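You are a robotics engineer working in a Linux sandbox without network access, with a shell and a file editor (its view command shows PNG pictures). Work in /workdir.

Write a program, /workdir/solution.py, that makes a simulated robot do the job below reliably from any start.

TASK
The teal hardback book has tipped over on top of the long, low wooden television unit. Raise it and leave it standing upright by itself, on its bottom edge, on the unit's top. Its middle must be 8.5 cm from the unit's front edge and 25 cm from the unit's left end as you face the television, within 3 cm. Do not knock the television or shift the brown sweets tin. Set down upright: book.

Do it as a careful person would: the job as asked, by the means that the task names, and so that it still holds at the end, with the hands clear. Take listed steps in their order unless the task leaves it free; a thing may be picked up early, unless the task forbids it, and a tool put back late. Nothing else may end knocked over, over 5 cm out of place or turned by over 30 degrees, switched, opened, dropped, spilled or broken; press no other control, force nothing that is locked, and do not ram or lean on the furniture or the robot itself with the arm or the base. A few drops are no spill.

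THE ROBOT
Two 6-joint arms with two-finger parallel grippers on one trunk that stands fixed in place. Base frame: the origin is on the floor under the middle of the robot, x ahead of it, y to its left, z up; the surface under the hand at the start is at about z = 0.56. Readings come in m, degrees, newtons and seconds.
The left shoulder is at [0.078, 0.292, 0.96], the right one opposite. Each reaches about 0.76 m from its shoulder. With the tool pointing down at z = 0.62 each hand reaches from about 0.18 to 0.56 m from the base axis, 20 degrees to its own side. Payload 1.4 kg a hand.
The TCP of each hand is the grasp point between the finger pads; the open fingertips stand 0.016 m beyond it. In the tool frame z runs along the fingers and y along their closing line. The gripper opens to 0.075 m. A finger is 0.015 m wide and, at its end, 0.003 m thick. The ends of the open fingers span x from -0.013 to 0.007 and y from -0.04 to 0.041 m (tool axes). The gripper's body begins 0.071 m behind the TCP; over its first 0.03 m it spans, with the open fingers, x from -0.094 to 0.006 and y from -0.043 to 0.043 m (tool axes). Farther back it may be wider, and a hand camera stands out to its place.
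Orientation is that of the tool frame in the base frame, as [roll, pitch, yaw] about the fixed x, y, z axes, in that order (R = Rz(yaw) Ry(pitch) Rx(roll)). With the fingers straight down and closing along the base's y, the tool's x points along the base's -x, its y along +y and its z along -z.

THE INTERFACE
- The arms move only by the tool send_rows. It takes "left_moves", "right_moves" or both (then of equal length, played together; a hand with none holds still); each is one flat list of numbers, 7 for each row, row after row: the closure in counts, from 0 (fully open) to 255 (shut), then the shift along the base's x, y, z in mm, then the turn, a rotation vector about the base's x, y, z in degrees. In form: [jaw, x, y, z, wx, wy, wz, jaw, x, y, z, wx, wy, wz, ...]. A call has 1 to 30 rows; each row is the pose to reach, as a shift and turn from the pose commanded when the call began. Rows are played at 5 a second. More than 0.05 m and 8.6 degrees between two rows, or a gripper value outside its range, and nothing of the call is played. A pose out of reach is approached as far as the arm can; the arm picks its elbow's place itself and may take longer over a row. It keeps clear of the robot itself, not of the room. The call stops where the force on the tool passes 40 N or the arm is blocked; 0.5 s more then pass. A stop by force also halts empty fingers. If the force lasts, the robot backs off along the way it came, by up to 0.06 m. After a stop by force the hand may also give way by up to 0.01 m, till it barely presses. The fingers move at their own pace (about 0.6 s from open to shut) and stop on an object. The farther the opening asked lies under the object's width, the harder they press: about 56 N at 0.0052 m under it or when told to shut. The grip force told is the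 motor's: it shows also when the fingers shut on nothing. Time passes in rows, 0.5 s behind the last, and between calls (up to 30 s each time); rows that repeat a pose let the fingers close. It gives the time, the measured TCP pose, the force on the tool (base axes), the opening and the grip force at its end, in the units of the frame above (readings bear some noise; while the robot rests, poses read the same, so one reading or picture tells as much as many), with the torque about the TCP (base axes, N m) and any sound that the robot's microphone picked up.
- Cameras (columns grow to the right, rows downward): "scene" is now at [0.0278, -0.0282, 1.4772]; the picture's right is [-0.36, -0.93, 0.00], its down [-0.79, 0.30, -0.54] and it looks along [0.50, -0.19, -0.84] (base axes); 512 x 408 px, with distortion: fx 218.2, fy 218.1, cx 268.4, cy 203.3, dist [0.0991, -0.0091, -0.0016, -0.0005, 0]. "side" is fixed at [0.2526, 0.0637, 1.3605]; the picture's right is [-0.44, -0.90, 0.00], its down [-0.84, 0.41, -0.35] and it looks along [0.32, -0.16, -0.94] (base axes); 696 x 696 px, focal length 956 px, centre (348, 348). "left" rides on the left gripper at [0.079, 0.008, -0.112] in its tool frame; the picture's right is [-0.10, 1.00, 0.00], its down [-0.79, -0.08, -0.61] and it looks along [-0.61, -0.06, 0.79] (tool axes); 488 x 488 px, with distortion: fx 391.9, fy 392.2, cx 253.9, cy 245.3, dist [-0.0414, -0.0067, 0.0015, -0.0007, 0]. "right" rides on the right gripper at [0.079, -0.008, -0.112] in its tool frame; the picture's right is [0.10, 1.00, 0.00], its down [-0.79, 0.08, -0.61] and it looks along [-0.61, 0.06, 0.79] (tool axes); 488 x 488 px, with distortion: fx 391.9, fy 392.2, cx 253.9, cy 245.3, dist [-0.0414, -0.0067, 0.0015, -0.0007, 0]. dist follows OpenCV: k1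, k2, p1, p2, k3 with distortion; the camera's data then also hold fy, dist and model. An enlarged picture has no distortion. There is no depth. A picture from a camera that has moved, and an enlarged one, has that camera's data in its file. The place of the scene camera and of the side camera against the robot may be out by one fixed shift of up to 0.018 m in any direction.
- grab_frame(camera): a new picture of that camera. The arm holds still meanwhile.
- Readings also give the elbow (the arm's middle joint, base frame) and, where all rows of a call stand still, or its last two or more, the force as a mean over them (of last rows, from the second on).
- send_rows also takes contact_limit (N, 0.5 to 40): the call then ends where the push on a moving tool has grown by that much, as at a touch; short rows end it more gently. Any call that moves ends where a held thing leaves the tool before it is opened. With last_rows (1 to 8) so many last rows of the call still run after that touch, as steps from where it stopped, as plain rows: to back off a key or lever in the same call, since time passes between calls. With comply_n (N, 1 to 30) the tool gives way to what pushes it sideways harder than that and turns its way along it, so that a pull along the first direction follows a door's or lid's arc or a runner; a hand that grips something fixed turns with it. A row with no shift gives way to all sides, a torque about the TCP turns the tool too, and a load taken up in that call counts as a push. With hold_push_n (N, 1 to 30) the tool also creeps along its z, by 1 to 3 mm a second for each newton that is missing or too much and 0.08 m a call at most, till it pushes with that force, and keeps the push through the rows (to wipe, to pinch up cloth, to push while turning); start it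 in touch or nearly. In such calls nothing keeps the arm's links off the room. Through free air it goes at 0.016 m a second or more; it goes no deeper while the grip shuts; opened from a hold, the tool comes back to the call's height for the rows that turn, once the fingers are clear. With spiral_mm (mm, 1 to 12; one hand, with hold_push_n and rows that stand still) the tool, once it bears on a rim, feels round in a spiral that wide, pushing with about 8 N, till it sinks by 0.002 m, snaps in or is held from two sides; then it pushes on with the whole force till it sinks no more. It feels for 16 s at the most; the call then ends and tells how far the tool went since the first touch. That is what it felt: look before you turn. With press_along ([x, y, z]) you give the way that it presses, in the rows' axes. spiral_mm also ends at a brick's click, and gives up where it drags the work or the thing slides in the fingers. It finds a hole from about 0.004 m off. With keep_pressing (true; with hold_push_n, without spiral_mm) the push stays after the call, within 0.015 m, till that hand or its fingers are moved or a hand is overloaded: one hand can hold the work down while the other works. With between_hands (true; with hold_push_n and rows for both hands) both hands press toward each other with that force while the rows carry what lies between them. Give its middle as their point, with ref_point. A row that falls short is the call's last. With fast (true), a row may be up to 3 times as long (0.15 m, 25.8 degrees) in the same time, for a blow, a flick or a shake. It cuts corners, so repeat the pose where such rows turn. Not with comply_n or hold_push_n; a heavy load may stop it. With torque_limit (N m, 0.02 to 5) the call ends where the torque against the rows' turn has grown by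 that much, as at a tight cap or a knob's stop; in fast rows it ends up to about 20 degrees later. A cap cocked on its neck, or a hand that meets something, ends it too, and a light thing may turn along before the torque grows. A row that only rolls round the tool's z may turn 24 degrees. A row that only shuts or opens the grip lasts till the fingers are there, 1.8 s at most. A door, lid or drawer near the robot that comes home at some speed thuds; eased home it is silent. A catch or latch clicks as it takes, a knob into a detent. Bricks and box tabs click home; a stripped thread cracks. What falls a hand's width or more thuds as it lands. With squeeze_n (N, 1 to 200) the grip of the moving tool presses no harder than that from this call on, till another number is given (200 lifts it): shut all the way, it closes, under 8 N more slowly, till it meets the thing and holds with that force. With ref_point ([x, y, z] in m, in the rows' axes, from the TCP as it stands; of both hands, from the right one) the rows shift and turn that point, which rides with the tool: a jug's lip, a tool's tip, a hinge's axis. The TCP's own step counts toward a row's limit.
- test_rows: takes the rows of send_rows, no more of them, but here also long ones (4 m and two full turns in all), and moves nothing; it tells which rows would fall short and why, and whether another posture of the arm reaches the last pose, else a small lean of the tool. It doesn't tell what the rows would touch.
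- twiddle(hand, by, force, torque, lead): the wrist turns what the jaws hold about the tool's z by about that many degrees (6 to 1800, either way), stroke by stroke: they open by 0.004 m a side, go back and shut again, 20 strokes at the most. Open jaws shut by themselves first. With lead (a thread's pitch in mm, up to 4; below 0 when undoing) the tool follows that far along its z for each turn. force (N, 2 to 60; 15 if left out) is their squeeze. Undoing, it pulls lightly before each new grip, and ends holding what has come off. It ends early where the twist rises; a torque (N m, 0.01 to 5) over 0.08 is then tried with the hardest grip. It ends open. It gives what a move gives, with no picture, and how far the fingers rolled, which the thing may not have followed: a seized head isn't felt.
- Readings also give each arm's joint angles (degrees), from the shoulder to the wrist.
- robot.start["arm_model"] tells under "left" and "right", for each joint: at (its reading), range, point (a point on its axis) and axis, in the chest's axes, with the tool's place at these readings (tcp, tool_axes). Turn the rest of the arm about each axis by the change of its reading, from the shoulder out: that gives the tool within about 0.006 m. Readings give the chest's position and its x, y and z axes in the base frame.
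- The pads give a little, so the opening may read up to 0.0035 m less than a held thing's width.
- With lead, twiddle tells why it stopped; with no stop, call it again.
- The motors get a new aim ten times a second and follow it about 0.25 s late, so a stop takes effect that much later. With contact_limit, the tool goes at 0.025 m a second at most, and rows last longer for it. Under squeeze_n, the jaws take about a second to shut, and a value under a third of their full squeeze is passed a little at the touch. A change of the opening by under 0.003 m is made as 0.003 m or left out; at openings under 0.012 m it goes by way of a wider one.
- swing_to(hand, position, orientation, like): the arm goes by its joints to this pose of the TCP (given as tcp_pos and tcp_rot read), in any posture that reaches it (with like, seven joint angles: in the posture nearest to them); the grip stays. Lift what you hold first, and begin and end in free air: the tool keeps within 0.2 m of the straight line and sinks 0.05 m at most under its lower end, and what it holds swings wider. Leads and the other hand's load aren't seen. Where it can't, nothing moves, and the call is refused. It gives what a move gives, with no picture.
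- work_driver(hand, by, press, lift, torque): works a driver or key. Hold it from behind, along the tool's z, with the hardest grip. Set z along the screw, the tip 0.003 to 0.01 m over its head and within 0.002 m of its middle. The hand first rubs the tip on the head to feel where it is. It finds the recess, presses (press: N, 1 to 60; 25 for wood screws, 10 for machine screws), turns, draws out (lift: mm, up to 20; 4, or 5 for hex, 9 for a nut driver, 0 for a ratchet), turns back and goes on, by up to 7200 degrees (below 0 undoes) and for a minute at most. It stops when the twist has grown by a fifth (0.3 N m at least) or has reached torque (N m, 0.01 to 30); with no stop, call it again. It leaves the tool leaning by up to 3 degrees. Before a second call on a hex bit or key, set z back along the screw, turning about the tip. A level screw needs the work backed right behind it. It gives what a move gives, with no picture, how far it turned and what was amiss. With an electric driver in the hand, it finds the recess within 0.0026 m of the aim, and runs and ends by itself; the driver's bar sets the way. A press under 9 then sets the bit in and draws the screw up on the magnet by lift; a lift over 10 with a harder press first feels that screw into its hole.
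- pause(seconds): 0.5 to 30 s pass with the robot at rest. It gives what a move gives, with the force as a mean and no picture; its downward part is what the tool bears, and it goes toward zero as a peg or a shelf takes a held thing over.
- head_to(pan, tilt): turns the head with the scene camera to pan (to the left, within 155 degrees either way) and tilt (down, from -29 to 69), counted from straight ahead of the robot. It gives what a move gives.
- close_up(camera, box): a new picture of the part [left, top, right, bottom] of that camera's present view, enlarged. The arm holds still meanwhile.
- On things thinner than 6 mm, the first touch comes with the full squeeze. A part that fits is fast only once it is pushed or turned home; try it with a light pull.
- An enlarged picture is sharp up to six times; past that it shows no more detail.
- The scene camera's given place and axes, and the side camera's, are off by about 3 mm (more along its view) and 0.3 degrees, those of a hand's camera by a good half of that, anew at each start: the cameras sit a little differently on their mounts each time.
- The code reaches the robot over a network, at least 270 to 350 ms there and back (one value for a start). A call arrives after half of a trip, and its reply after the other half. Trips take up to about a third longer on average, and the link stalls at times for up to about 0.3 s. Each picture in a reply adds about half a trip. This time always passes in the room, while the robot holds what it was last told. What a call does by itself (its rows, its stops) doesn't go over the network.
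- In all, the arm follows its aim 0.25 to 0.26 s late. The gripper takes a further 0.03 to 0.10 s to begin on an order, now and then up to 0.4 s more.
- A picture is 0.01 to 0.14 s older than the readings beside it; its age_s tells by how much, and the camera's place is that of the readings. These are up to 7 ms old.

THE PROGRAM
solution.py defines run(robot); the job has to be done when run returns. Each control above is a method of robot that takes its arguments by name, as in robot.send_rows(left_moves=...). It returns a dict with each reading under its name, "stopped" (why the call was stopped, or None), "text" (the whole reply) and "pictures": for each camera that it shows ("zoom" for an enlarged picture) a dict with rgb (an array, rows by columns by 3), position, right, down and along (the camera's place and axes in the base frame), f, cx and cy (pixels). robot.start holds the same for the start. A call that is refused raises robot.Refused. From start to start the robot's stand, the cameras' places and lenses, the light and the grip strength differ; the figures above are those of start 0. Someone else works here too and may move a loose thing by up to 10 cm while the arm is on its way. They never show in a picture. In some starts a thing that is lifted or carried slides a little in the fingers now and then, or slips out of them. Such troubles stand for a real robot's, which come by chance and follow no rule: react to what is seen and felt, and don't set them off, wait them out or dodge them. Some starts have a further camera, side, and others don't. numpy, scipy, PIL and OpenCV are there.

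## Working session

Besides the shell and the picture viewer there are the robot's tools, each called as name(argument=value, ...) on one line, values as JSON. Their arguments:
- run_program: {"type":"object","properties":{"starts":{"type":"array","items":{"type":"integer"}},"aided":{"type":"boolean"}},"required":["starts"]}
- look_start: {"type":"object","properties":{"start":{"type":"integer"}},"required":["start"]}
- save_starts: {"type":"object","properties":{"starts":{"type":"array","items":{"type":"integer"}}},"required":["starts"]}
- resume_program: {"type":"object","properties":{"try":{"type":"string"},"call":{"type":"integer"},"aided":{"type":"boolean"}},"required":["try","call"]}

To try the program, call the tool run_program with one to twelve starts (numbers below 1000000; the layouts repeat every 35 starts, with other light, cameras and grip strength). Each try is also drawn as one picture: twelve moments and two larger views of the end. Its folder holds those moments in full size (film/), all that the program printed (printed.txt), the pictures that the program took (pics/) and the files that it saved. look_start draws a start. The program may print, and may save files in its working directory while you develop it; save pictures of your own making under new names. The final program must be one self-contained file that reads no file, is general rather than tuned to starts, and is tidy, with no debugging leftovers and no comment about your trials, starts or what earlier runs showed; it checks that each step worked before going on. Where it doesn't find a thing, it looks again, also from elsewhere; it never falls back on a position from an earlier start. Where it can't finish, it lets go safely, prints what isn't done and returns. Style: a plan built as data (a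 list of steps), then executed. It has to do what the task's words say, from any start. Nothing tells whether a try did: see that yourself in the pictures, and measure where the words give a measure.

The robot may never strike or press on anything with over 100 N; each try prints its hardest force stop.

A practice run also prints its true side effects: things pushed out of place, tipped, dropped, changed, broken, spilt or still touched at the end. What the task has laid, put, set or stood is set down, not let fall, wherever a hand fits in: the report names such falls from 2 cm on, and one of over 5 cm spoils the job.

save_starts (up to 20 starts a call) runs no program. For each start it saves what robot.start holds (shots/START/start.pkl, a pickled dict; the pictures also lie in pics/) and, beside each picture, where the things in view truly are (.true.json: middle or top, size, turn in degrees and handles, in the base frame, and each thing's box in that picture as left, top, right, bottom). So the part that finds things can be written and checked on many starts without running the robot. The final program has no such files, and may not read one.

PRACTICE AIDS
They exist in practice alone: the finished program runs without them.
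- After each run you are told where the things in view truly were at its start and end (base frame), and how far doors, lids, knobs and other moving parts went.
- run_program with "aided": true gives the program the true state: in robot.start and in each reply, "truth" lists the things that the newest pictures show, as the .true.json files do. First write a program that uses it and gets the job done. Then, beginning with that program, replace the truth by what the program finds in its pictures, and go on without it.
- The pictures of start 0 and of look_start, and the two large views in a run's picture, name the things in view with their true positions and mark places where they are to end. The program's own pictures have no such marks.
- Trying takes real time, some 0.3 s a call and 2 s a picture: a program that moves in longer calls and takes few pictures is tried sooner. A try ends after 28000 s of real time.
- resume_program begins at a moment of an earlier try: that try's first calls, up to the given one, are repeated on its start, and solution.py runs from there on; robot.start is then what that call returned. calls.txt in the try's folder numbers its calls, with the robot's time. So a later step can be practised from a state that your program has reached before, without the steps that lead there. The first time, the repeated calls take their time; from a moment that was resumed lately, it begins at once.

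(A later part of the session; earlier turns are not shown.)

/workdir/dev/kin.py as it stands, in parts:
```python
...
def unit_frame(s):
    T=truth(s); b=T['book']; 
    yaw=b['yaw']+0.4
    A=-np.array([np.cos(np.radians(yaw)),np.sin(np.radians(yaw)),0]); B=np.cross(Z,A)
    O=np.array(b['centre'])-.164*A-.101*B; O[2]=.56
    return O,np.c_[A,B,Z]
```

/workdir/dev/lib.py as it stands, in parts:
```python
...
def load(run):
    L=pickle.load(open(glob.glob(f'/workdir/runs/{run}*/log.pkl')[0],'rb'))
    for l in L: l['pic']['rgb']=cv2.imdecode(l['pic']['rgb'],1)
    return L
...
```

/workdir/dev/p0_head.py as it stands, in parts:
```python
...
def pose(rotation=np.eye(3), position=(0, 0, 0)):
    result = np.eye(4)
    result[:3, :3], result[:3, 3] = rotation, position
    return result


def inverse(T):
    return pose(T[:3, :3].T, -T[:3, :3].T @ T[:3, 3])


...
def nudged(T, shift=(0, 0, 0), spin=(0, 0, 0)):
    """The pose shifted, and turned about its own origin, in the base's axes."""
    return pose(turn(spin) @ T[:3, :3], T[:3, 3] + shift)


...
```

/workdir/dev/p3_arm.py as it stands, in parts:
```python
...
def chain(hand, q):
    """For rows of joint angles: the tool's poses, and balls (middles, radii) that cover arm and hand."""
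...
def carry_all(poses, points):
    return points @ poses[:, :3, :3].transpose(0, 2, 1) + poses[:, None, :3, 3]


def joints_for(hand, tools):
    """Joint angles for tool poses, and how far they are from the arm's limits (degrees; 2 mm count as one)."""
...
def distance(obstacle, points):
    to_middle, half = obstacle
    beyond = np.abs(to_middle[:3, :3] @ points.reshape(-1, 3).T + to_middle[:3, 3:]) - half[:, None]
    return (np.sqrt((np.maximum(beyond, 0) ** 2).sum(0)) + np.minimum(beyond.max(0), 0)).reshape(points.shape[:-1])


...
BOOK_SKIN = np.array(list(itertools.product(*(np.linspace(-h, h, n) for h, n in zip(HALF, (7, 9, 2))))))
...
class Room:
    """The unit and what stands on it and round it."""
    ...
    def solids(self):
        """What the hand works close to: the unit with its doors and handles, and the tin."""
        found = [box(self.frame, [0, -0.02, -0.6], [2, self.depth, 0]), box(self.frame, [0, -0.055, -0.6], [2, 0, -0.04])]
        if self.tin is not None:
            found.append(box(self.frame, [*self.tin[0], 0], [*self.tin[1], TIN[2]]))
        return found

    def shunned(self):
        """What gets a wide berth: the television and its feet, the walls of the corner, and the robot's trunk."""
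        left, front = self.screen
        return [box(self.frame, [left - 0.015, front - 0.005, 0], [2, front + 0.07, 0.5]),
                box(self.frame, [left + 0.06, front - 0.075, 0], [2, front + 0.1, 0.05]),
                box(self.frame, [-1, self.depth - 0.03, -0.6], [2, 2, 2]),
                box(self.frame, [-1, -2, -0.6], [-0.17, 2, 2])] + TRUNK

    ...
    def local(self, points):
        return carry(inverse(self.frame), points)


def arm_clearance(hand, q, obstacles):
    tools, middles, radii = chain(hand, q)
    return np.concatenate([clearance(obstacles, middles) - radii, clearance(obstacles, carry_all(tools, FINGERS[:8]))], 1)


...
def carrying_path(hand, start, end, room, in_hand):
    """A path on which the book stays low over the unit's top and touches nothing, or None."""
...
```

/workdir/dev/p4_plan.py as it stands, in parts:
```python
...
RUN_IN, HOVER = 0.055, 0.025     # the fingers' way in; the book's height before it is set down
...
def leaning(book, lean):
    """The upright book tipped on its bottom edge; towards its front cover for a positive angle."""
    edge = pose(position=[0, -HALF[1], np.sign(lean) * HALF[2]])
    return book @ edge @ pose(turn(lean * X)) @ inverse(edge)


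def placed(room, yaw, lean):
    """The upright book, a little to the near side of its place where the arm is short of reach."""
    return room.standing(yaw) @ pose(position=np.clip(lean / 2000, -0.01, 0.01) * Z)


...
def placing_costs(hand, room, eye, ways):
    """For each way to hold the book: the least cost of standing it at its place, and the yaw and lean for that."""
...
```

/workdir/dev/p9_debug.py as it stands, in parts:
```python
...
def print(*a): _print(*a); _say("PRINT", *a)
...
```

```bash
cd /workdir/runs; cut -c1-250 028_start30/trace.txt | head -48; echo; grep -n "" 028_start133/trace.txt | sed -n '20,140p' | cut -c1-250
```

```text
* fold the arms out of the view (call 0)
     #2 l q[ 24.  -14.4  64.5  -9.5  89.9  24. ] e[ 0.   0.6 -0.5  0.5 -0.1  0. ] mm[ 4.1 -2.2 -1.5] deg0.6 w75.1 F[0. 0. 0.] R[-1  0 -3]
     #4 r q[ 24.2 -14.2  64.7  -9.9  90.2  23.7] e[ 0.2  0.8 -0.3  0.1  0.2 -0.3] mm[ 6.3  3.1 -2.3] deg0.6 w75.1 F[0. 0. 0.] R[-1  1  0]
* find the book and the furniture (call 4)
   #10 measure c[165.4 112.4  41. ] up[-18.3  -0.3 -71.7] yaw-0 low0.0 sup[0.98, 1.0] TRUE [0.5, -0.404, 0.6] yaw5.0 tilt90 z[0.56, 0.641]
   room [ 653.9 -287.2  545.9] depth 0.424 tv [395.3 199.9] tin [ 34.  108.5 142.  191.5]
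* bring the hand to the book (call 10)
     #12 r q[ 28.4  83.9  70.3  25.  166.6  21.8] e[ 0.1 -0.3  0.2  1.2 -0.5  0.9] mm[-2.4  0.4  0.1] deg0.5 w75.1 F[0. 0. 0.] R[0 0 2]
   #13 check_unmoved c[165.4 112.4  41. ] up[-18.3  -0.3 -71.7] yaw-0 low0.0 sup[0.76, 1.0] TRUE [0.5, -0.404, 0.6] yaw5.0 tilt90 z[0.56, 0.641] tin [0.588, -0.441, 0.577]
   #14 sight shift[-12.3  16.1   5.7] twist[-5.9  3.7  0.8] sup[0.96, 1.0]
     #15 r q[ 26.6  93.6  55.3  20.1 163.9  18.1] e[ 0.1 -0.1  0.2 -0.9  0.4 -0.5] mm[1.5 0.8 1.5] deg0.6 w75.1 F[0. 0. 0.] R[-7 -5  5]
   #16 sight shift[-7.7 13.4  7.7] twist[-6.3  4.1  0.1] sup[0.85, 1.0]
     #17 r q[ 24.8  91.9  61.2   8.9 163.2  10.5] e[ 0.2  0.7 -0.9  1.   0.6  0.4] mm[-1.4  0.4 -1.2] deg0.7 w75.1 F[0. 0. 0.] R[ 3  3 -5]
   grasp right at[-60.   94.2   0. ] slant-18 way1 skew[-20.   0.   5.] depth38 yaw20 lean0 cost19.5
* put the fingers round the book (call 17)
   #18 check_unmoved c[165.4 112.4  41. ] up[-18.3  -0.3 -71.7] yaw-0 low0.0 sup[0.78, 1.0] TRUE [0.5, -0.404, 0.6] yaw5.0 tilt90 z[0.56, 0.641] tin [0.588, -0.441, 0.577]
     #19 r q[ 18.1  91.3  72.6 -19.4 159.8  -8.6] e[ 0.1  0.9  0.6 -1.   0.3 -0.5] mm[-7.  -1.8 -6.8] deg1.1 w75.1 F[0. 0. 0.] R[-1  1  0]
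     #20 r q[ 18.   90.   71.6 -17.9 159.4  -8.2] e[-0.  -0.4 -0.4  0.5 -0.1 -0.1] mm[3.6 1.3 3.8] deg0.2 w75.1 F[0. 0. 0.] R[ 1  1 -2]
     #21 r q[ 18.1  90.3  71.8 -17.7 159.5  -7. ] e[ 0.1 -0.1 -0.2  0.7 -0.   1.1] mm[0.5 1.3 0.2] deg0.6 w75.1 F[0. 0. 0.] R[0 0 1]
* take hold of the book (call 21)
     #22 r q[ 18.1  90.3  72.4 -18.2 160.4  -7.6] e[ 0.1 -0.1  0.4  0.2  0.9  0.5] mm[-3.1 -0.9  1.2] deg0.8 w48.1 F[0. 0. 0.] R[-2  0  1]
     #23 r q[ 17.2  75.3  89.  -14.  159.9  -6.3] e[-0.   0.7  0.2  1.9  0.6 -1.1] mm[-9.  -3.9 -4.1] deg3.8 w32.0 F[0.  0.  3.5] R[  4   2 -10]
     #24 r q[ 17.1  75.3  89.  -14.1 159.9  -6.3] e[-0.1  0.7  0.2  1.8  0.6 -1.1] mm[-8.8 -4.6 -4. ] deg3.7 w31.9 F[0.  0.  3.5] R[ 3  2 -9]
* lift the book (call 24)
   #25 watch c[179.9 125.2  76.4] up[-13.4  19.7 -65.8] yaw2 low3.6 sup[0.87, 1.0] TRUE [0.487, -0.42, 0.633] yaw65.0 tilt70 z[0.56, 0.706] tin [0.588, -0.441, 0.577] held [-54.2  90.1  -3.1] [-1.8  3.3  6.2]
     #26 r q[ 17.1  71.   92.1 -11.7 159.4  -4.6] e[ 0.   0.3  0.1  0.8 -0.5  1.7] mm[-3.1  0.  -5.4] deg0.9 w31.9 F[0. 0. 7.] R[  0   0 -10]
     #27 r q[ 17.1  70.8  91.4 -12.8 159.5  -6.1] e[ 0.   0.1 -0.5 -0.3 -0.4  0.2] mm[ 3.7  1.6 -0.5] deg1.0 w31.9 F[0. 0. 7.] R[  0   0 -10]
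   #28 watch c[169.8 122.9  99.8] up[-15.4  20.2 -64.1] yaw3 low23.4 sup[0.89, 1.0] TRUE [0.498, -0.417, 0.656] yaw63.0 tilt70 z[0.58, 0.733] tin [0.588, -0.441, 0.577] held [-50.1  88.8  -2. ] [-1.7  4.3  5.2]
* carry the book over its place (call 28)
   grasp right at[-60.   94.2   0. ] slant-18 way1 skew[-20.   0.   5.] depth38 yaw20 lean0 cost19.5
PRINT Could not carry the book over its place: there is no free way for the book.
     #32 r q[ 18.1  90.3  72.2 -16.9 160.5  -7.4] e[  1.   19.6 -19.8  -4.4   0.6  -1.1] mm[ 24.   14.7 -83.9] deg3.8 w74.5 F[0. 0. 0.] R[-2 -1  2]
     #33 r q[ 18.1  90.3  72.  -16.6 160.6  -7.1] e[ 0.  -0.  -0.2  0.3  0.1  0.3] mm[0.5 0.1 0.4] deg0.2 w74.5 F[0. 0. 0.] R[ 2  2 -2]
     #34 r q[ 24.6  87.4  70.9   6.9 162.9  12.7] e[-0.1  0.5 -0.5  0.9 -0.5  0.3] mm[-1.6 -1.  -3.7] deg0.8 w74.5 F[0. 0. 0.] R[-1 -2 -2]
     #36 r q[ 24.4 -15.3  64.4  -9.9  90.5  23.7] e[ 0.4 -0.3 -0.6  0.1  0.5 -0.3] mm[-6.3 -2.5  4.6] deg0.8 w74.5 F[0. 0. 0.] R[ 0 -1 -2]
     #37 r q[ 24.4 -15.3  64.4  -9.9  90.4  23.7] e[ 0.4 -0.3 -0.6  0.1  0.4 -0.3] mm[-6.4 -2.2  4.6] deg0.8 w74.5 F[0. 0. 0.] R[ 1 -1 -1]
* find the book and the furniture (call 37)
   #43 measure c[172.8 122.8  39.7] up[-17.2  -0.4 -72.8] yaw-0 low-0.0 sup[0.99, 1.0] TRUE [0.494, -0.415, 0.599] yaw5.0 tilt90 z[0.56, 0.638]
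   room [ 646.1 -273.9  553.6] depth 0.424 tv [395.3 199.9] tin [ 34.  108.5 142.  193.5]
* bring the hand to the book (call 43)
     #45 r q[ 29.3  82.4  71.9  31.1 166.2  27. ] e[ 0.1 -0.2  0.4  1.1 -0.4  1.1] mm[-3.4 -0.6 -0.2] deg0.5 w74.5 F[0. 0. 0.] R[-2 -2  3]
   #46 check_unmoved c[172.8 122.8  39.7] up[-17.2  -0.4 -72.8] yaw-0 low-0.0 sup[0.75, 1.0] TRUE [0.494, -0.415, 0.599] yaw5.0 tilt90 z[0.56, 0.638] tin [0.588, -0.441, 0.577]
   #47 sight shift[-13.9  15.    4.7] twist[-6.1  4.   0.5] sup[0.94, 1.0]
     #48 r q[ 25.6  90.9  62.3  13.2 163.1  15. ] e[ 0.1 -0.2 -0.2 -0.3  0.3  0.1] mm[2.7 1.9 2.8] deg0.9 w74.5 F[0. 0. 0.] R[-2 -1  4]
   #49 sight shift[-9.6 13.8  7.9] twist[-6.3  4.4 -0.4] sup[0.85, 1.0]
     #50 r q[ 23.9  89.4  68.5   1.1 162.3   6.6] e[0.1 0.2 0.2 0.1 0.2 0.1] mm[-2.2 -0.  -1.2] deg0.4 w74.5 F[0. 0. 0.] R[ 2  3 -5]
     #51 r q[ 23.8  89.2  67.8   1.1 162.1   6.3] e[ 0.  -0.  -0.5  0.1  0.  -0.2] mm[2.7 1.5 1.9] deg0.3 w74.5 F[0. 0. 0.] R[ 3  3 -4]
     #52 r q[ 23.8  89.5  69.3  -0.1 162.1   6.4] e[ 0.   0.3  1.  -1.1  0.  -0.1] mm[-4.4 -1.6 -4.3] deg0.2 w74.5 F[0. 0. 0.] R[-3 -2  2]

20:     #21 l q[  12.5  107.3   54.3  -52.7   23.7 -114.9] e[ 0.  -0.1  0.6 -0.8 -0.9 -1.2] mm[-4.2 -1.2  1.4] deg1.7 w37.2 F[0.  0.  3.5] R[-5  1 -1]
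21:     #22 l q[  12.4  107.4   53.2  -52.8   23.2 -115.3] e[-0.1  0.  -0.5 -0.9 -1.4 -1.6] mm[-1.  -1.8  7.3] deg3.2 w32.4 F[0.  0.  3.5] R[-7  2  2]
22:* lift the book (call 22)
23:   #23 watch c[165.5 118.6  51.4] up[ -9.7   4.1 -79.4] yaw-3 low13.8 sup[0.93, 1.0] TRUE [0.631, -0.085, 0.61] yaw61.0 tilt86 z[0.572, 0.649] tin [0.721, -0.061, 0.577] held [-56.3 111.    4.2] [-1.2  2.4  2.1]
24:     #24 l q[  12.5  102.1   61.1  -53.2   23.4 -115. ] e[ 0.1  1.  -0.5  1.5  0.2  0.3] mm[ -4.4   0.3 -12.7] deg2.4 w32.1 F[0. 0. 7.] R[  4  -2 -14]
25:     #25 l q[  12.4  101.3   61.7  -53.4   23.4 -115.5] e[ 0.   0.2  0.1  1.3  0.2 -0.2] mm[-2.2  0.8 -7.1] deg1.6 w32.1 F[0. 0. 7.] R[  4  -2 -14]
26:   #26 watch c[160.  120.4  66.7] up[ -8.    6.7 -79.5] yaw-0 low26.1 sup[0.96, 1.0] TRUE [0.636, -0.083, 0.626] yaw81.0 tilt83 z[0.584, 0.668] tin [0.721, -0.06, 0.577] held [-54.5 112.3   5.9] [-2.2 -0.1  3.9]
27:* carry the book over its place (call 26)
28:   !! call 27 send_rows stopped in row 8 (left hand): the held thing left the tool; the commanded pose is now the measured one | time: 79.1 left_tcp_pos: [0.6582, -0.0073, 0.7932] left_tcp_rot: [91.2, -14.6, 10.4] left_contact_force: [-2.8, 1.0, 0
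29:     #27 l q[  16.1   90.9   54.4  -52.6   26.8 -106.9] e[0. 0. 0. 0. 0. 0.] mm[0. 0. 0.] deg0.0 w0.0 F[0. 0. 0.] R[-3  1  0]
30:   grasp left at[-60.  104.9   0. ] slant30 way-1 skew[ -0.   0. -15.] depth25 yaw80 lean0 cost44.7
31:PRINT Could not carry the book over its place: the left arm was stopped in row 8 (left hand): the held thing left the tool; the commanded pose is now the measured one.
32:     #28 l q[  16.    90.9   54.4  -52.3   26.8 -107. ] e[-0.1  0.   0.   0.3  0.  -0.1] mm[ 0.5  1.  -0.9] deg0.2 w75.0 F[0. 0. 0.] R[0 0 0]
33:     #29 l q[  16.    90.9   54.4  -52.3   26.8 -106.9] e[ 0.  -0.   0.  -0.   0.   0.1] mm[ 0.   0.  -0.1] deg0.1 w75.0 F[0. 0. 0.] R[ 2 -1 -2]
34:     #30 l q[  10.7   86.    66.7  -58.3   21.4 -107.6] e[ 0.1  0.3  0.1  0.3 -0.   0.1] mm[-1.7 -0.6 -4.7] deg0.8 w75.0 F[0. 0. 0.] R[ 9 -2 -8]
35:     #32 l q[ 24.4 -15.2  64.3  -9.6  90.2  23.7] e[ 0.4 -0.2 -0.7  0.4  0.2 -0.3] mm[-5.5  1.2  3.7] deg0.5 w75.0 F[0. 0. 0.] R[ 0  1 -2]
36:     #33 l q[ 24.4 -15.2  64.3  -9.7  90.2  23.7] e[ 0.4 -0.2 -0.7  0.3  0.2 -0.3] mm[-5.8  1.3  4. ] deg0.6 w75.0 F[0. 0. 0.] R[ 1  1 -1]
37:* find the book and the furniture (call 33)
38:   #39 measure c[170.4 164.2  40.8] up[-17.7  -0.6 -72.3] yaw1 low0.0 sup[0.99, 1.0] TRUE [0.657, -0.123, 0.6] yaw40.0 tilt90 z[0.56, 0.639]
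39:   room [674.8 115.9 569. ] depth 0.424 tv [393.8 196.6] tin [ 34.  108.5 142.  191.5]
40:* put the fingertips on the cover (call 39)
41:     #41 r q[  17.4   58.6   77.4   29.2   87.  -101.8] e[ 0.2  0.2 -0.3 -0.1  0.3  0.5] mm[ 0.7  0.8 -0.2] deg0.5 w75.0 F[0. 0. 0.] R[4 3 0]
42:   #42 check_unmoved c[170.4 164.2  40.8] up[-17.7  -0.6 -72.3] yaw1 low0.0 sup[0.84, 1.0] TRUE [0.657, -0.123, 0.6] yaw40.0 tilt90 z[0.56, 0.639] tin [0.72, -0.059, 0.577]
43:   #43 sight shift[-7.9  5.1 10.9] twist[-0.7 -0.   3.1] sup[0.81, 1.0]
44:     #44 r q[  17.4   58.7   77.5   29.2   87.  -102.2] e[ 0.2  0.3 -0.2 -0.1  0.3  0.1] mm[-0.   0.6 -1.5] deg0.2 w0.0 F[0. 0. 0.] R[-1  1  2]
45:     #45 r q[ 21.2  77.7  60.   26.8  87.9 -95.5] e[ 0.1  0.3 -0.7  0.1  0.1 -0.1] mm[2.2 1.6 0.7] deg0.4 w0.0 F[0. 0. 0.] R[-6 -3  4]
46:   #46 check_unmoved c[170.4 164.2  40.8] up[-17.7  -0.6 -72.3] yaw1 low0.0 sup[0.85, 1.0] TRUE [0.657, -0.123, 0.6] yaw40.0 tilt90 z[0.56, 0.639] tin [0.72, -0.059, 0.577]
47:     #47 r q[ 21.   82.3  57.2  25.6  87.9 -95.1] e[-0.1 -0.6  0.3  0.6  0.1  0.3] mm[-0.5 -1.5  3.6] deg0.5 w0.0 F[0. 0. 0.] R[-13  -5   9]
48:   stroke right [ 49.5  38.6 -32.1] z [-25.5   4.3 -96.6] shift [  0.  -70.4   0. ]
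49:* draw the book over the front edge (call 47)
50:     #48 r q[ 21.   82.   56.9  25.7  87.9 -94.9] e[ 0.  -0.3 -0.3  0.1  0.   0.2] mm[3.1 1.2 4.3] deg0.5 w0.0 F[-0.   0.  -3.3] R[-2 -1  6]
51:     #49 r q[ 21.1  81.2  57.   25.2  87.7 -94.6] e[ 0.1 -0.7  0.1 -0.5 -0.2  0.3] mm[4.9 3.5 7. ] deg1.2 w0.0 F[-0.   0.  -8.8] R[ 1  2 13]
52:     #50 r q[ 21.2  80.3  57.2  24.9  87.6 -94.3] e[ 0.1 -0.9  0.2 -0.3 -0.1  0.3] mm[4.3 3.  8.1] deg1.0 w0.0 F[ -0.    0.  -17.6] R[-1  0 23]
53:     #51 r q[ 25.7  76.7  65.2  19.3  88.7 -89.3] e[-0.4 -0.6  1.2 -1.7 -0.4  0.3] mm[ 2.5 -1.8  1.5] deg1.3 w0.0 F[ -6.    7.3 -22. ] R[ 7 -8 25]
54:   #52 find_again c[177.6 136.4  40.7] up[-17.8   0.4 -72.2] yaw-1 low0.1 sup[0.83, 1.0] TRUE [0.635, -0.106, 0.598] yaw38.0 tilt90 z[0.56, 0.636] tin [0.72, -0.059, 0.577]
55:     #53 r q[ 30.8  74.8  69.7  17.9  90.5 -84.4] e[-0.1 -0.5  1.5 -0.9 -0.1  0.6] mm[-3.4 -3.1 -1.4] deg0.8 w0.0 F[ -6.    7.3 -22. ] R[ 9 -6 23]
56:   #54 find_again c[183.5  98.8  40. ] up[-17.1   0.6 -72.9] yaw-4 low0.0 sup[0.77, 1.0] TRUE [0.607, -0.081, 0.597] yaw35.0 tilt90 z[0.56, 0.633] tin [0.72, -0.058, 0.578]
57:* withdraw the hand (call 54)
58:     #56 r q[ 30.8  76.3  69.1  18.2  90.6 -84. ] e[ 0.   1.5 -0.6  0.3  0.1  0.4] mm[ -5.2  -3.4 -11.3] deg1.3 w0.0 F[0. 0. 0.] R[ 1  1 -2]
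59:     #57 r q[ 30.7  68.9  72.9  22.4  90.6 -84.1] e[-0.1  0.8 -0.3  0.1  0.  -0.1] mm[-1.6 -2.1 -5.9] deg0.6 w0.0 F[0. 0. 0.] R[ 6  2 -3]
60:     #59 r q[ 23.7 -15.4  64.9 -10.   89.7  24.4] e[-0.3 -0.4 -0.1  0.  -0.3  0.4] mm[-4.4 -2.3  2.4] deg0.5 w0.0 F[0. 0. 0.] R[ 0 -1 -1]
61:     #60 r q[ 23.6 -15.4  64.6  -9.7  89.7  24.4] e[-0.4 -0.4 -0.4  0.3 -0.3  0.4] mm[-5.2 -3.2  3.2] deg0.5 w75.0 F[0. 0. 0.] R[ 0  0 -3]
62:* find the book and the furniture (call 60)
63:   #66 measure c[182.   97.1  38.7] up[-16.3   0.5 -73.7] yaw-4 low0.0 sup[0.97, 1.0] TRUE [0.606, -0.078, 0.597] yaw36.0 tilt90 z[0.56, 0.633]
64:   room [685.2 106.5 561.9] depth 0.424 tv [393.8 196.6] tin [ 32.  106.5 140.  189.5]
65:* bring the hand to the book (call 66)
66:     #68 l q[ 11.2  81.3  99.1 -69.4  40.4  57.5] e[ 0.2 -0.1  0.5 -0.5  0.3  0.2] mm[-1.4 -1.   0.2] deg0.2 w75.0 F[0. 0. 0.] R[-1  0  4]
67:   #69 check_unmoved c[182.   97.1  38.7] up[-16.3   0.5 -73.7] yaw-4 low0.0 sup[0.94, 1.0] TRUE [0.606, -0.078, 0.597] yaw36.0 tilt90 z[0.56, 0.633] tin [0.721, -0.057, 0.577]
68:   #70 sight shift[-16.2  15.2  11.5] twist[0.2 3.6 2.9] sup[0.82, 0.98]
69:     #71 l q[  6.6  94.6  77.  -60.3  33.5  52.3] e[ 0.1  0.  -0.4  0.   0.2  0.1] mm[ 1.9 -1.   1.1] deg0.3 w75.0 F[0. 0. 0.] R[-5  0  7]
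70:   #72 sight shift[-12.8  14.2   9.5] twist[0.  3.9 2.8] sup[0.58, 0.57]
71:     #73 l q[  7.6  96.5  72.2 -58.4  34.2  52.8] e[-0.1 -0.  -0.3 -0.3 -0.4  0.1] mm[1.3 0.1 2.4] deg0.6 w75.0 F[0. 0. 0.] R[-4  1  5]
72:     #74 l q[  7.6  96.5  72.7 -57.9  34.7  52.5] e[-0.1 -0.   0.2  0.2  0.1 -0.2] mm[-0.6  1.  -1.3] deg0.3 w75.0 F[0. 0. 0.] R[0 0 1]
73:   grasp left at[-48.  106.7   0. ] slant12 way1 skew[-10.   0.   0.] depth27 yaw30 lean24 cost33.5
74:* put the fingers round the book (call 74)
75:   #75 check_unmoved c[182.   97.1  38.7] up[-16.3   0.5 -73.7] yaw-4 low0.0 sup[0.97, 1.0] TRUE [0.606, -0.078, 0.597] yaw36.0 tilt90 z[0.56, 0.633] tin [0.721, -0.057, 0.577]
76:     #76 l q[ 12.1 104.   52.9 -47.9  39.   55.1] e[-0.1 -0.2  0.3  0.1  0.2 -0.1] mm[0.8 0.8 0.3] deg0.3 w75.0 F[0. 0. 0.] R[-4  1  5]
77:* take hold of the book (call 76)
78:     #77 l q[ 12.2 104.3  52.7 -46.2  39.5  55.1] e[ 0.   0.1  0.1  1.8  0.7 -0.1] mm[-1.3  1.  -6. ] deg2.0 w37.4 F[0. 0. 0.] R[-3  1  2]
79:     #78 l q[ 13.   95.7  64.4 -49.8  39.2  56.1] e[-0.1  0.4  0.2  0.7  0.1  0.5] mm[-3.1  1.9 -5.8] deg1.8 w32.2 F[0.  0.  3.5] R[ 2  0 -9]
80:     #79 l q[ 13.1  95.6  64.8 -50.2  39.4  56.1] e[-0.   0.3  0.6  0.3  0.3  0.5] mm[-3.9  1.4 -6. ] deg1.7 w32.1 F[0.  0.  3.5] R[  5  -1 -10]
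81:* lift the book (call 79)
82:   #80 watch c[190.3  98.3  62.4] up[-16.4   9.5 -70.9] yaw-4 low5.3 sup[0.96, 1.0] TRUE [0.603, -0.085, 0.616] yaw67.0 tilt81 z[0.56, 0.672] tin [0.721, -0.057, 0.577] held [-44.  105.7   5.2] [0.7 2.2 4.1]
83:     #81 l q[ 13.1  91.8  70.2 -49.4  40.   55.6] e[ 0.   0.7  0.5  1.1  0.6 -0.5] mm[ -6.    2.4 -12.7] deg2.1 w31.9 F[0. 0. 7.] R[  1  -1 -12]
84:     #82 l q[ 13.   91.3  69.6 -49.5  40.   55.7] e[-0.1  0.3 -0.1  1.   0.6 -0.4] mm[ 0.   1.9 -5.1] deg1.1 w31.9 F[0. 0. 7.] R[-8  1 -4]
85:   #83 watch c[186.1 100.8  78.9] up[-16.9  11.2 -69.5] yaw-3 low17.8 sup[0.94, 1.0] TRUE [0.609, -0.085, 0.632] yaw71.0 tilt79 z[0.572, 0.693] tin [0.721, -0.057, 0.577] held [-41.2 108.7  10.5] [1.6 2.3 3.6]
86:* carry the book over its place (call 83)
87:     #85 l q[ 33.5  56.3  67.6  38.9  82.1 109.1] e[-0.1  0.6  0.1  0.1  0.1 -0.3] mm[-1.9  2.5 -7. ] deg0.9 w31.9 F[0. 0. 7.] R[  2  -2 -10]
88:   grasp left at[-48.  106.7   0. ] slant12 way1 skew[-10.   0.   0.] depth27 yaw40 lean12 cost33.5
89:* set the book down (call 85)
90:   #86 watch c[263.6  69.1 127.9] up[ -2.   77.1 -12.8] yaw40 low7.1 sup[0.95, 1.0] TRUE [0.516, -0.108, 0.698] yaw169.0 tilt13 z[0.578, 0.819] tin [0.721, -0.057, 0.577] held [-41.  116.7  11.9] [0.3 3.9 3.1]
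91:     #87 l q[ 33.3  55.6  66.8  40.7  80.8 109.1] e[ 0.1  0.4  0.   0.   0.8 -0.3] mm[-0.6  1.4 -4.7] deg1.0 w31.9 F[0. 0. 7.] R[  2  -1 -11]
92:   #88 watch c[270.3  67.7 138.3] up[ -1.  78. -12.] yaw40 low18.6 sup[0.95, 1.0] TRUE [0.51, -0.111, 0.708] yaw169.0 tilt12 z[0.588, 0.827] tin [0.721, -0.057, 0.577] held [-42.1 115.8  10. ] [0.3 3.9 3. ]
93:     #89 l q[ 33.1  55.7  66.6  40.8  80.2 109.5] e[ 0.1  0.1  0.3 -0.   0.3  0.1] mm[-2.   0.6 -3.4] deg0.5 w31.9 F[0. 0. 7.] R[ -2   2 -10]
94:   #90 watch c[271.8  69.  140.1] up[ -0.4  78.3 -11.7] yaw40 low21.3 sup[0.95, 1.0] TRUE [0.51, -0.113, 0.709] yaw170.0 tilt12 z[0.591, 0.828] tin [0.721, -0.057, 0.577] held [-43.  115.1   9.7] [0.3 3.8 2.9]
95:     #91 l q[ 33.   56.9  67.7  37.6  79.9 109.4] e[ 0.1 -1.2 -0.1  0.6 -0.   0. ] mm[ 0.2 -1.8 10.6] deg0.6 w31.9 F[0. 0. 7.] R[ 0 -1 -6]
96:     #92 l q[ 32.6  57.5  67.9  38.4  79.6 109.5] e[-0.3 -0.8  0.   1.9 -0.3  0.1] mm[-2.8  3.7  5.6] deg1.2 w31.9 F[0. 0. 0.] R[-2  3  2]
97:   #93 watch c[273.3  53.5 117.6] up[-0.1 80.2 -9.8] yaw40 low-1.0 sup[0.9, 1.0] TRUE [0.504, -0.104, 0.679] yaw170.0 tilt10 z[0.56, 0.798] tin [0.721, -0.057, 0.577] held [-37.5 115.7   1.2] [1.4 3.8 2.9]
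98:     #94 l q[ 32.7  55.9  65.6  42.3  80.3 109.6] e[-0.2  0.2 -0.6  1.5  0.4  0.2] mm[-0.5  3.4 -0.8] deg1.2 w31.9 F[0. 0. 7.] R[ 0  0 -9]
99:     #95 l q[ 32.8  61.4  53.6  47.8  80.  109.6] e[-0.1 -0.9  0.   0.9  0.1  0.2] mm[-0.1  1.7  7.4] deg0.3 w31.9 F[0. 0. 7.] R[-15   9  -8]
100:     #96 l q[ 32.8  62.8  56.4  43.4  80.  109.6] e[-0.1 -1.5  0.9  0.4  0.1  0.2] mm[-0.4  1.9  9. ] deg0.3 w31.9 F[0. 0. 7.] R[-1  1 -5]
101:     #97 l q[ 32.4  63.7  55.4  45.1  79.8 109.4] e[-0.5 -0.8 -0.2  2.6 -0.1 -0. ] mm[-1.9  6.9  6.3] deg1.5 w31.9 F[0. 0. 0.] R[-8  7  3]
102:   #98 watch c[263.2  72.5 117.9] up[-0.2 80.5 -9.5] yaw41 low-0.9 sup[0.9, 1.0] TRUE [0.524, -0.112, 0.68] yaw171.0 tilt10 z[0.56, 0.799] tin [0.721, -0.057, 0.577] held [-36.7 115.9   1.5] [1.3 3.6 3.3]
103:* let go of the book (call 98)
104:     #100 l q[ 30.8  82.6  20.9  64.2  79.3 107.7] e[ 0.  -1.7  2.9 -2.2 -0.1 -0.1] mm[ 2.5 -1.8  3.5] deg1.1 w43.2 F[0. 0. 0.] R[ 1 -1  1]
105:     #101 l q[ 30.8  84.3  21.7  66.9  79.5 108.1] e[0.  0.  3.7 0.5 0.1 0.3] mm[-13.8   8.6 -20.2] deg4.2 w43.0 F[0. 0. 0.] R[-6  2  1]
106:   #102 find_again c[258.1  81.8 120.7] up[-2.  86.1 -3.3] yaw42 low-0.2 sup[0.68, 1.0] TRUE [0.521, -0.11, 0.678] yaw171.0 tilt11 z[0.56, 0.797] tin [0.721, -0.057, 0.577] held [-36.7 115.9   1.5] [1.3 3.6 3.3]
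107:PRINT Could not let go of the book: the left arm doesn't reach that far.
108:     #119 l q[ 12.2 104.1  52.6 -47.1  38.6  56. ] e[ -18.6   19.8   34.6 -113.5  -40.8  -51.8] mm[  42.9   97.6 -149. ] deg92.3 w74.7 F[0. 0. 0.] R[-4  2  5]
109:     #120 l q[ 12.1 104.   52.5 -47.1  38.5  55.9] e[-0.1 -0.1 -0.1 -0.  -0.1 -0.1] mm[1.3 0.6 1.5] deg0.3 w74.7 F[0. 0. 0.] R[ 7 -3 -5]
110:     #121 l q[  6.8  96.3  70.2 -53.8  33.5  52.6] e[-0.   0.5 -0.1  0.3 -0.1 -0.1] mm[-2.8  0.6 -4.7] deg0.6 w74.7 F[0. 0. 0.] R[ 3 -2 -4]
111:     #123 l q[ 23.6 -15.3  64.6 -10.   89.6  24.2] e[-0.4 -0.3 -0.4  0.  -0.4  0.2] mm[-5.   3.   3.6] deg0.7 w74.7 F[0. 0. 0.] R[2 1 6]
112:     #124 l q[ 23.6 -15.3  64.6 -10.   89.5  24.2] e[-0.4 -0.3 -0.4  0.  -0.5  0.2] mm[-5.2  2.7  3.6] deg0.7 w74.7 F[0. 0. 0.] R[0 1 2]
113:* find the book and the furniture (call 124)
114:   #130 measure c[185.6  89.7  36. ] up[-13.4  -1.  -76.6] yaw-6 low0.0 sup[0.94, 1.0] TRUE [0.596, -0.076, 0.596] yaw34.0 tilt90 z[0.56, 0.631]
115:   room [680.3 115.7 560.5] depth 0.424 tv [393.8 196.6] tin [ 32.  106.5 140.  191.5]
116:* bring the hand to the book (call 130)
117:     #132 l q[  9.3  80.6 102.4 -70.5  42.3  59.1] e[ 0.2 -0.   0.1 -0.3  0.2  0.3] mm[-0.2 -1.1  0.6] deg0.1 w74.7 F[0. 0. 0.] R[0 0 1]
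118:   #133 check_unmoved c[185.6  89.7  36. ] up[-13.4  -1.  -76.6] yaw-6 low0.0 sup[0.96, 1.0] TRUE [0.596, -0.076, 0.596] yaw34.0 tilt90 z[0.56, 0.631] tin [0.721, -0.057, 0.577]
119:   #134 sight shift[-21.1   9.6  17.3] twist[-2.3  4.4  2.1] sup[0.78, 0.98]
120:     #135 l q[  7.6  90.9  84.4 -62.5  39.8  53.2] e[ 0.1  0.1 -0.2 -0.6  0.   0.6] mm[ 0.9 -0.9  1.4] deg0.4 w74.7 F[0. 0. 0.] R[-3 -1  4]
121:   #136 sight shift[-18.4  11.2  17.1] twist[-2.5  4.3  2.5] sup[0.7, 0.79]
122:     #137 l q[  8.3  92.   80.4 -59.5  40.3  52.9] e[-0.1  0.2 -0.3 -0.7 -0.   0.4] mm[1.7 0.6 1.2] deg0.5 w74.7 F[0. 0. 0.] R[-2  0  3]
123:   grasp left at[-48.  106.9   0. ] slant6 way1 skew[-15.   0.   0.] depth27 yaw30 lean24 cost40.5
124:* put the fingers round the book (call 137)
125:   #138 check_unmoved c[185.6  89.7  36. ] up[-13.4  -1.  -76.6] yaw-6 low0.0 sup[0.97, 1.0] TRUE [0.596, -0.076, 0.596] yaw34.0 tilt90 z[0.56, 0.631] tin [0.721, -0.057, 0.577]
126:     #139 l q[ 13.1  98.   64.1 -51.   44.5  55.3] e[-0.1 -0.1  0.1 -0.6 -0.3  0.1] mm[0.6 0.4 2.1] deg0.5 w74.7 F[0. 0. 0.] R[-3  2  5]
127:* take hold of the book (call 139)
128:     #140 l q[ 13.1  99.1  63.7 -49.5  45.1  55.6] e[-0.1  1.  -0.3  0.9  0.3  0.4] mm[ -4.4   2.5 -10.3] deg2.0 w40.0 F[0. 0. 0.] R[-3  1  2]
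129:     #141 l q[ 14.4  87.9  75.8 -51.2  44.3  56.9] e[ 0.   1.1 -0.4 -0.4 -0.4  1.3] mm[-4.1 -0.4 -6.2] deg1.6 w32.0 F[0.  0.  3.5] R[  4  -1 -10]
130:     #142 l q[ 14.3  87.9  75.8 -51.2  44.3  56.9] e[-0.1  1.1 -0.4 -0.4 -0.4  1.3] mm[-3.6  0.5 -6.2] deg1.6 w31.9 F[0.  0.  3.5] R[ 2 -1 -8]
131:* lift the book (call 142)
132:   #143 watch c[192.7  98.4  62. ] up[-14.4  14.1 -69.7] yaw-6 low-1.4 sup[0.94, 1.0] TRUE [0.594, -0.087, 0.625] yaw82.0 tilt75 z[0.56, 0.69] tin [0.721, -0.057, 0.577] held [-43.1 110.7   1.6] [0.8 3.  4.1]
133:     #144 l q[ 14.3  82.9  81.  -49.2  45.   56.5] e[-0.   0.8 -0.   1.4  0.7 -0.4] mm[ -3.8   2.2 -11.9] deg2.0 w31.9 F[0. 0. 7.] R[  4  -2 -14]
134:     #145 l q[ 14.2  82.4  81.  -50.2  44.4  57.1] e[-0.1  0.3 -0.   0.4  0.1  0.2] mm[-1.2  1.4 -3.9] deg0.9 w31.9 F[0. 0. 7.] R[-2  1 -8]
135:   #146 watch c[191.1  98.8  91.5] up[-14.1  14.6 -69.5] yaw-6 low27.5 sup[0.96, 1.0] TRUE [0.597, -0.087, 0.653] yaw83.0 tilt75 z[0.587, 0.719] tin [0.721, -0.057, 0.577] held [-40.6 111.2   7.7] [0.9 3.3 3.9]
136:* carry the book over its place (call 146)
137:     #148 l q[34.6 46.8 85.1 27.  86.  99.3] e[-0.1  0.5  0.5  0.3  0.1 -0.2] mm[-3.6  3.6 -7.4] deg1.2 w31.9 F[0. 0. 7.] R[ 0  0 -9]
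138:   grasp left at[-48.  106.9   0. ] slant6 way1 skew[-15.   0.   0.] depth27 yaw30 lean20 cost40.5
139:* set the book down (call 148)
140:   #149 watch c[277.   39.  140.2] up[ -2.1  70.1 -19.8] yaw30 low21.4 sup[0.94, 1.0] TRUE [0.491, -0.095, 0.704] yaw159.0 tilt20 z[0.585, 0.822] tin [0.721, -0.057, 0.577] held [-41.3 101.4   5.3] [0.1 4.8 2.9]
```

```bash
cd /workdir/dev; head -19 ../runs/028_start133/trace.txt | cut -c1-220; cat > t24.py <<'EOF'
from lib import *
L=load('028_start30')
l=[l for l in L if l['n']==28][0]
O,U=kin.unit_frame(30)
room=Room(pose(U,[.6461,-.2739,.5536]),.424,np.array([.3953,.1999]),np.array([[.034,.1085],[.142,.1915]]))
tool,book=l['tool'],l['fit']; in_hand=inverse(tool)@book
eye=np.array(l['pic']['position'])+l['shift']
(cost,),(yaw,),(lean,)=placing_costs('right',room,eye,inverse(in_hand)[None]); print(cost,yaw,lean)
start=joints_for('right',tool)[0]; end=joints_for('right',nudged(leaning(placed(room,yaw,lean),lean),HOVER*Z)@inverse(in_hand))[0]
import lib
sp=lib.smooth_path; keep={}
def spy(a,b,p,count=25):
    keep['p']=sp(a,b,p,count); keep['pen']=p; return keep['p']
lib.smooth_path=spy
print(carrying_path('right',start,end,room,in_hand) is not None)
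path=keep['p']; skin=carry_all(chain('right',path)[0]@in_hand,BOOK_SKIN)
np.set_printoptions(precision=0)
for q,s in zip(path,skin):
    print(q, room.local(s.mean(0))*1000, [int(1000*distance(o,s).min()) for o in room.solids()+room.shunned()], int(1000*arm_clearance('right',q,room.solids()+room.shunned()).min()), keep['pen'](q[None]))
EOF
python3 t24.py
```

```text
* fold the arms out of the view (call 0)
     #2 l q[ 23.9 -14.7  65.2 -10.5  90.   23.8] e[-0.1  0.3  0.2 -0.5  0.  -0.2] mm[ 3.2 -0.7 -1. ] deg0.3 w75.0 F[0. 0. 0.] R[-2 -2 -4]
     #4 r q[ 23.8 -14.3  64.5  -9.9  89.8  24.3] e[-0.2  0.7 -0.5  0.1 -0.2  0.3] mm[ 4.3  1.7 -0.7] deg0.3 w75.0 F[0. 0. 0.] R[ 0 -1  2]
* find the book and the furniture (call 4)
   #10 measure c[165.1 112.3  40.9] up[-18.4  -0.2 -71.6] yaw-0 low0.0 sup[0.99, 1.0] TRUE [0.627, -0.08, 0.6] yaw39.0 tilt90 z[0.56, 0.641]
   room [693.1 101.4 551. ] depth 0.424 tv [393.8 196.6] tin [ 34.  108.5 142.  191.5]
* bring the hand to the book (call 10)
     #12 l q[   7.4   86.    87.7  -58.6   20.1 -114.9] e[ 0.  -0.3  0.3 -0.2  0.2  0.1] mm[0.5 0.  1.6] deg0.2 w75.0 F[0. 0. 0.] R[-1  0  4]
   #13 check_unmoved c[165.1 112.3  40.9] up[-18.4  -0.2 -71.6] yaw-0 low0.0 sup[0.97, 1.0] TRUE [0.627, -0.08, 0.6] yaw39.0 tilt90 z[0.56, 0.641] tin [0.721, -0.061, 0.577]
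   #14 sight shift[-17.4  15.   18.5] twist[-0.   5.   0.8] sup[0.38, 0.96]
     #15 l q[   7.4   96.6   79.5  -61.8   19.5 -118. ] e[ 0.2 -0.  -0.3 -0.1  0.2  0. ] mm[ 1.5 -1.7  1.4] deg0.4 w75.0 F[0. 0. 0.] R[0 0 0]
   #16 sight shift[-18.3  14.4  18. ] twist[0.1 5.  0.6] sup[0.38, 0.48]
     #17 l q[   8.4   98.1   76.4  -62.    20.6 -117.2] e[-0.   0.1 -0.3 -0.1  0.1  0.3] mm[1.1 0.1 0.1] deg0.2 w75.0 F[0. 0. 0.] R[-4  2  4]
   grasp left at[-60.  104.9   0. ] slant30 way-1 skew[ -0.   0. -15.] depth25 yaw90 lean4 cost44.7
* put the fingers round the book (call 17)
   #18 check_unmoved c[165.1 112.3  40.9] up[-18.4  -0.2 -71.6] yaw-0 low0.0 sup[0.97, 1.0] TRUE [0.627, -0.08, 0.6] yaw39.0 tilt90 z[0.56, 0.641] tin [0.721, -0.061, 0.577]
     #19 l q[  12.7  104.7   58.   -54.4   24.5 -113.3] e[-0.1  0.1 -0.3 -0.5 -0.1  0.2] mm[1.1 0.4 1.9] deg0.5 w75.0 F[0. 0. 0.] R[-7  1  7]
* take hold of the book (call 19)
     #20 l q[  12.7  105.3   57.6  -53.5   24.6 -113.5] e[-0.1  0.7 -0.7  0.4 -0.  -0. ] mm[-0.9  1.  -4.5] deg0.4 w39.3 F[0. 0. 0.] R[0 0 0]
0.14792899408284024 20.0 0.0
True
[ 17.  71.  91. -13. 160.  -6.] [171. 122. 100.] [23, 139, 24, 136, 208, 154, 244, 269, 327, 492] 100 [120.]
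[ 14.  68.  92. -11. 158.  -8.] [172. 139. 111.] [34, 158, 41, 131, 209, 139, 249, 264, 339, 497] 97 [0.]
[ 12.  66.  92.  -9. 155.  -9.] [170. 150. 119.] [40, 173, 50, 131, 213, 129, 248, 261, 348, 502] 99 [0.]
[ 10.  65.  92.  -7. 153. -10.] [171. 162. 124.] [44, 187, 57, 129, 211, 117, 251, 258, 357, 507] 100 [0.]
[  8.  63.  92.  -5. 150. -11.] [175. 175. 128.] [47, 201, 63, 124, 206, 104, 257, 254, 365, 513] 102 [0.]
[  6.  61.  92.  -3. 147. -12.] [179. 187. 130.] [48, 213, 69, 119, 200, 93, 264, 250, 372, 518] 105 [0.]
[  4.  60.  93.  -1. 144. -14.] [184. 198. 132.] [48, 225, 75, 115, 193, 84, 270, 246, 379, 522] 108 [0.]
[  2.  59.  93.   1. 141. -15.] [187. 205. 134.] [48, 235, 79, 112, 189, 78, 275, 243, 384, 525] 112 [0.]
[  1.  57.  93.   3. 138. -16.] [189. 209. 135.] [47, 243, 79, 109, 186, 78, 278, 239, 388, 526] 115 [0.]
[ -1.  56.  94.   5. 135. -16.] [195. 210. 133.] [44, 248, 74, 104, 180, 81, 284, 234, 389, 524] 116 [0.]
[ -1.  54.  94.   7. 132. -17.] [194. 209. 137.] [45, 254, 71, 106, 181, 87, 283, 233, 391, 524] 123 [0.]
[ -2.  52.  94.   9. 128. -18.] [189. 203. 139.] [44, 253, 64, 110, 188, 95, 276, 235, 393, 523] 130 [0.]
[ -2.  50.  94.  11. 125. -19.] [186. 200. 146.] [47, 254, 61, 113, 193, 99, 271, 235, 395, 523] 140 [0.]
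[ -3.  48.  95.  13. 121. -20.] [192. 195. 147.] [43, 247, 51, 107, 186, 106, 276, 228, 393, 519] 143 [0.]
[ -5.  46.  96.  16. 118. -21.] [208. 196. 149.] [40, 246, 47, 91, 167, 109, 295, 214, 391, 514] 130 [0.]
[ -6.  44.  97.  19. 115. -22.] [219. 197. 156.] [43, 246, 46, 79, 154, 111, 306, 203, 390, 510] 118 [0.]
[ -8.  42.  97.  21. 112. -23.] [231. 195. 158.] [41, 241, 43, 64, 139, 117, 316, 193, 388, 506] 107 [0.]
[ -8.  41.  99.  24. 109. -24.] [249. 183. 154.] [31, 220, 42, 43, 118, 133, 330, 178, 378, 495] 98 [0.]
[ -9.  40.  99.  27. 104. -25.] [252. 169. 155.] [30, 198, 41, 40, 115, 152, 334, 173, 373, 489] 96 [1.]
[ -8.  39.  99.  29. 100. -25.] [255. 148. 150.] [24, 164, 38, 38, 112, 178, 337, 169, 363, 480] 98 [6.]
[ -9.  38. 100.  31.  96. -26.] [259. 136. 151.] [24, 144, 42, 41, 108, 195, 341, 164, 359, 475] 95 [0.]
[ -9.  38. 100.  32.  92. -27.] [260. 124. 151.] [24, 126, 42, 44, 108, 211, 343, 163, 357, 473] 92 [0.]
[-10.  37. 100.  33.  88. -28.] [261. 115. 149.] [25, 110, 42, 51, 109, 226, 344, 161, 356, 472] 89 [0.]
[-11.  37. 100.  33.  84. -30.] [260. 104. 147.] [24, 95, 41, 63, 111, 242, 345, 161, 354, 471] 87 [0.]
[-11.  38.  99.  33.  80. -31.] [250.  95. 143.] [25, 83, 37, 83, 125, 256, 339, 169, 357, 476] 88 [8.]
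```

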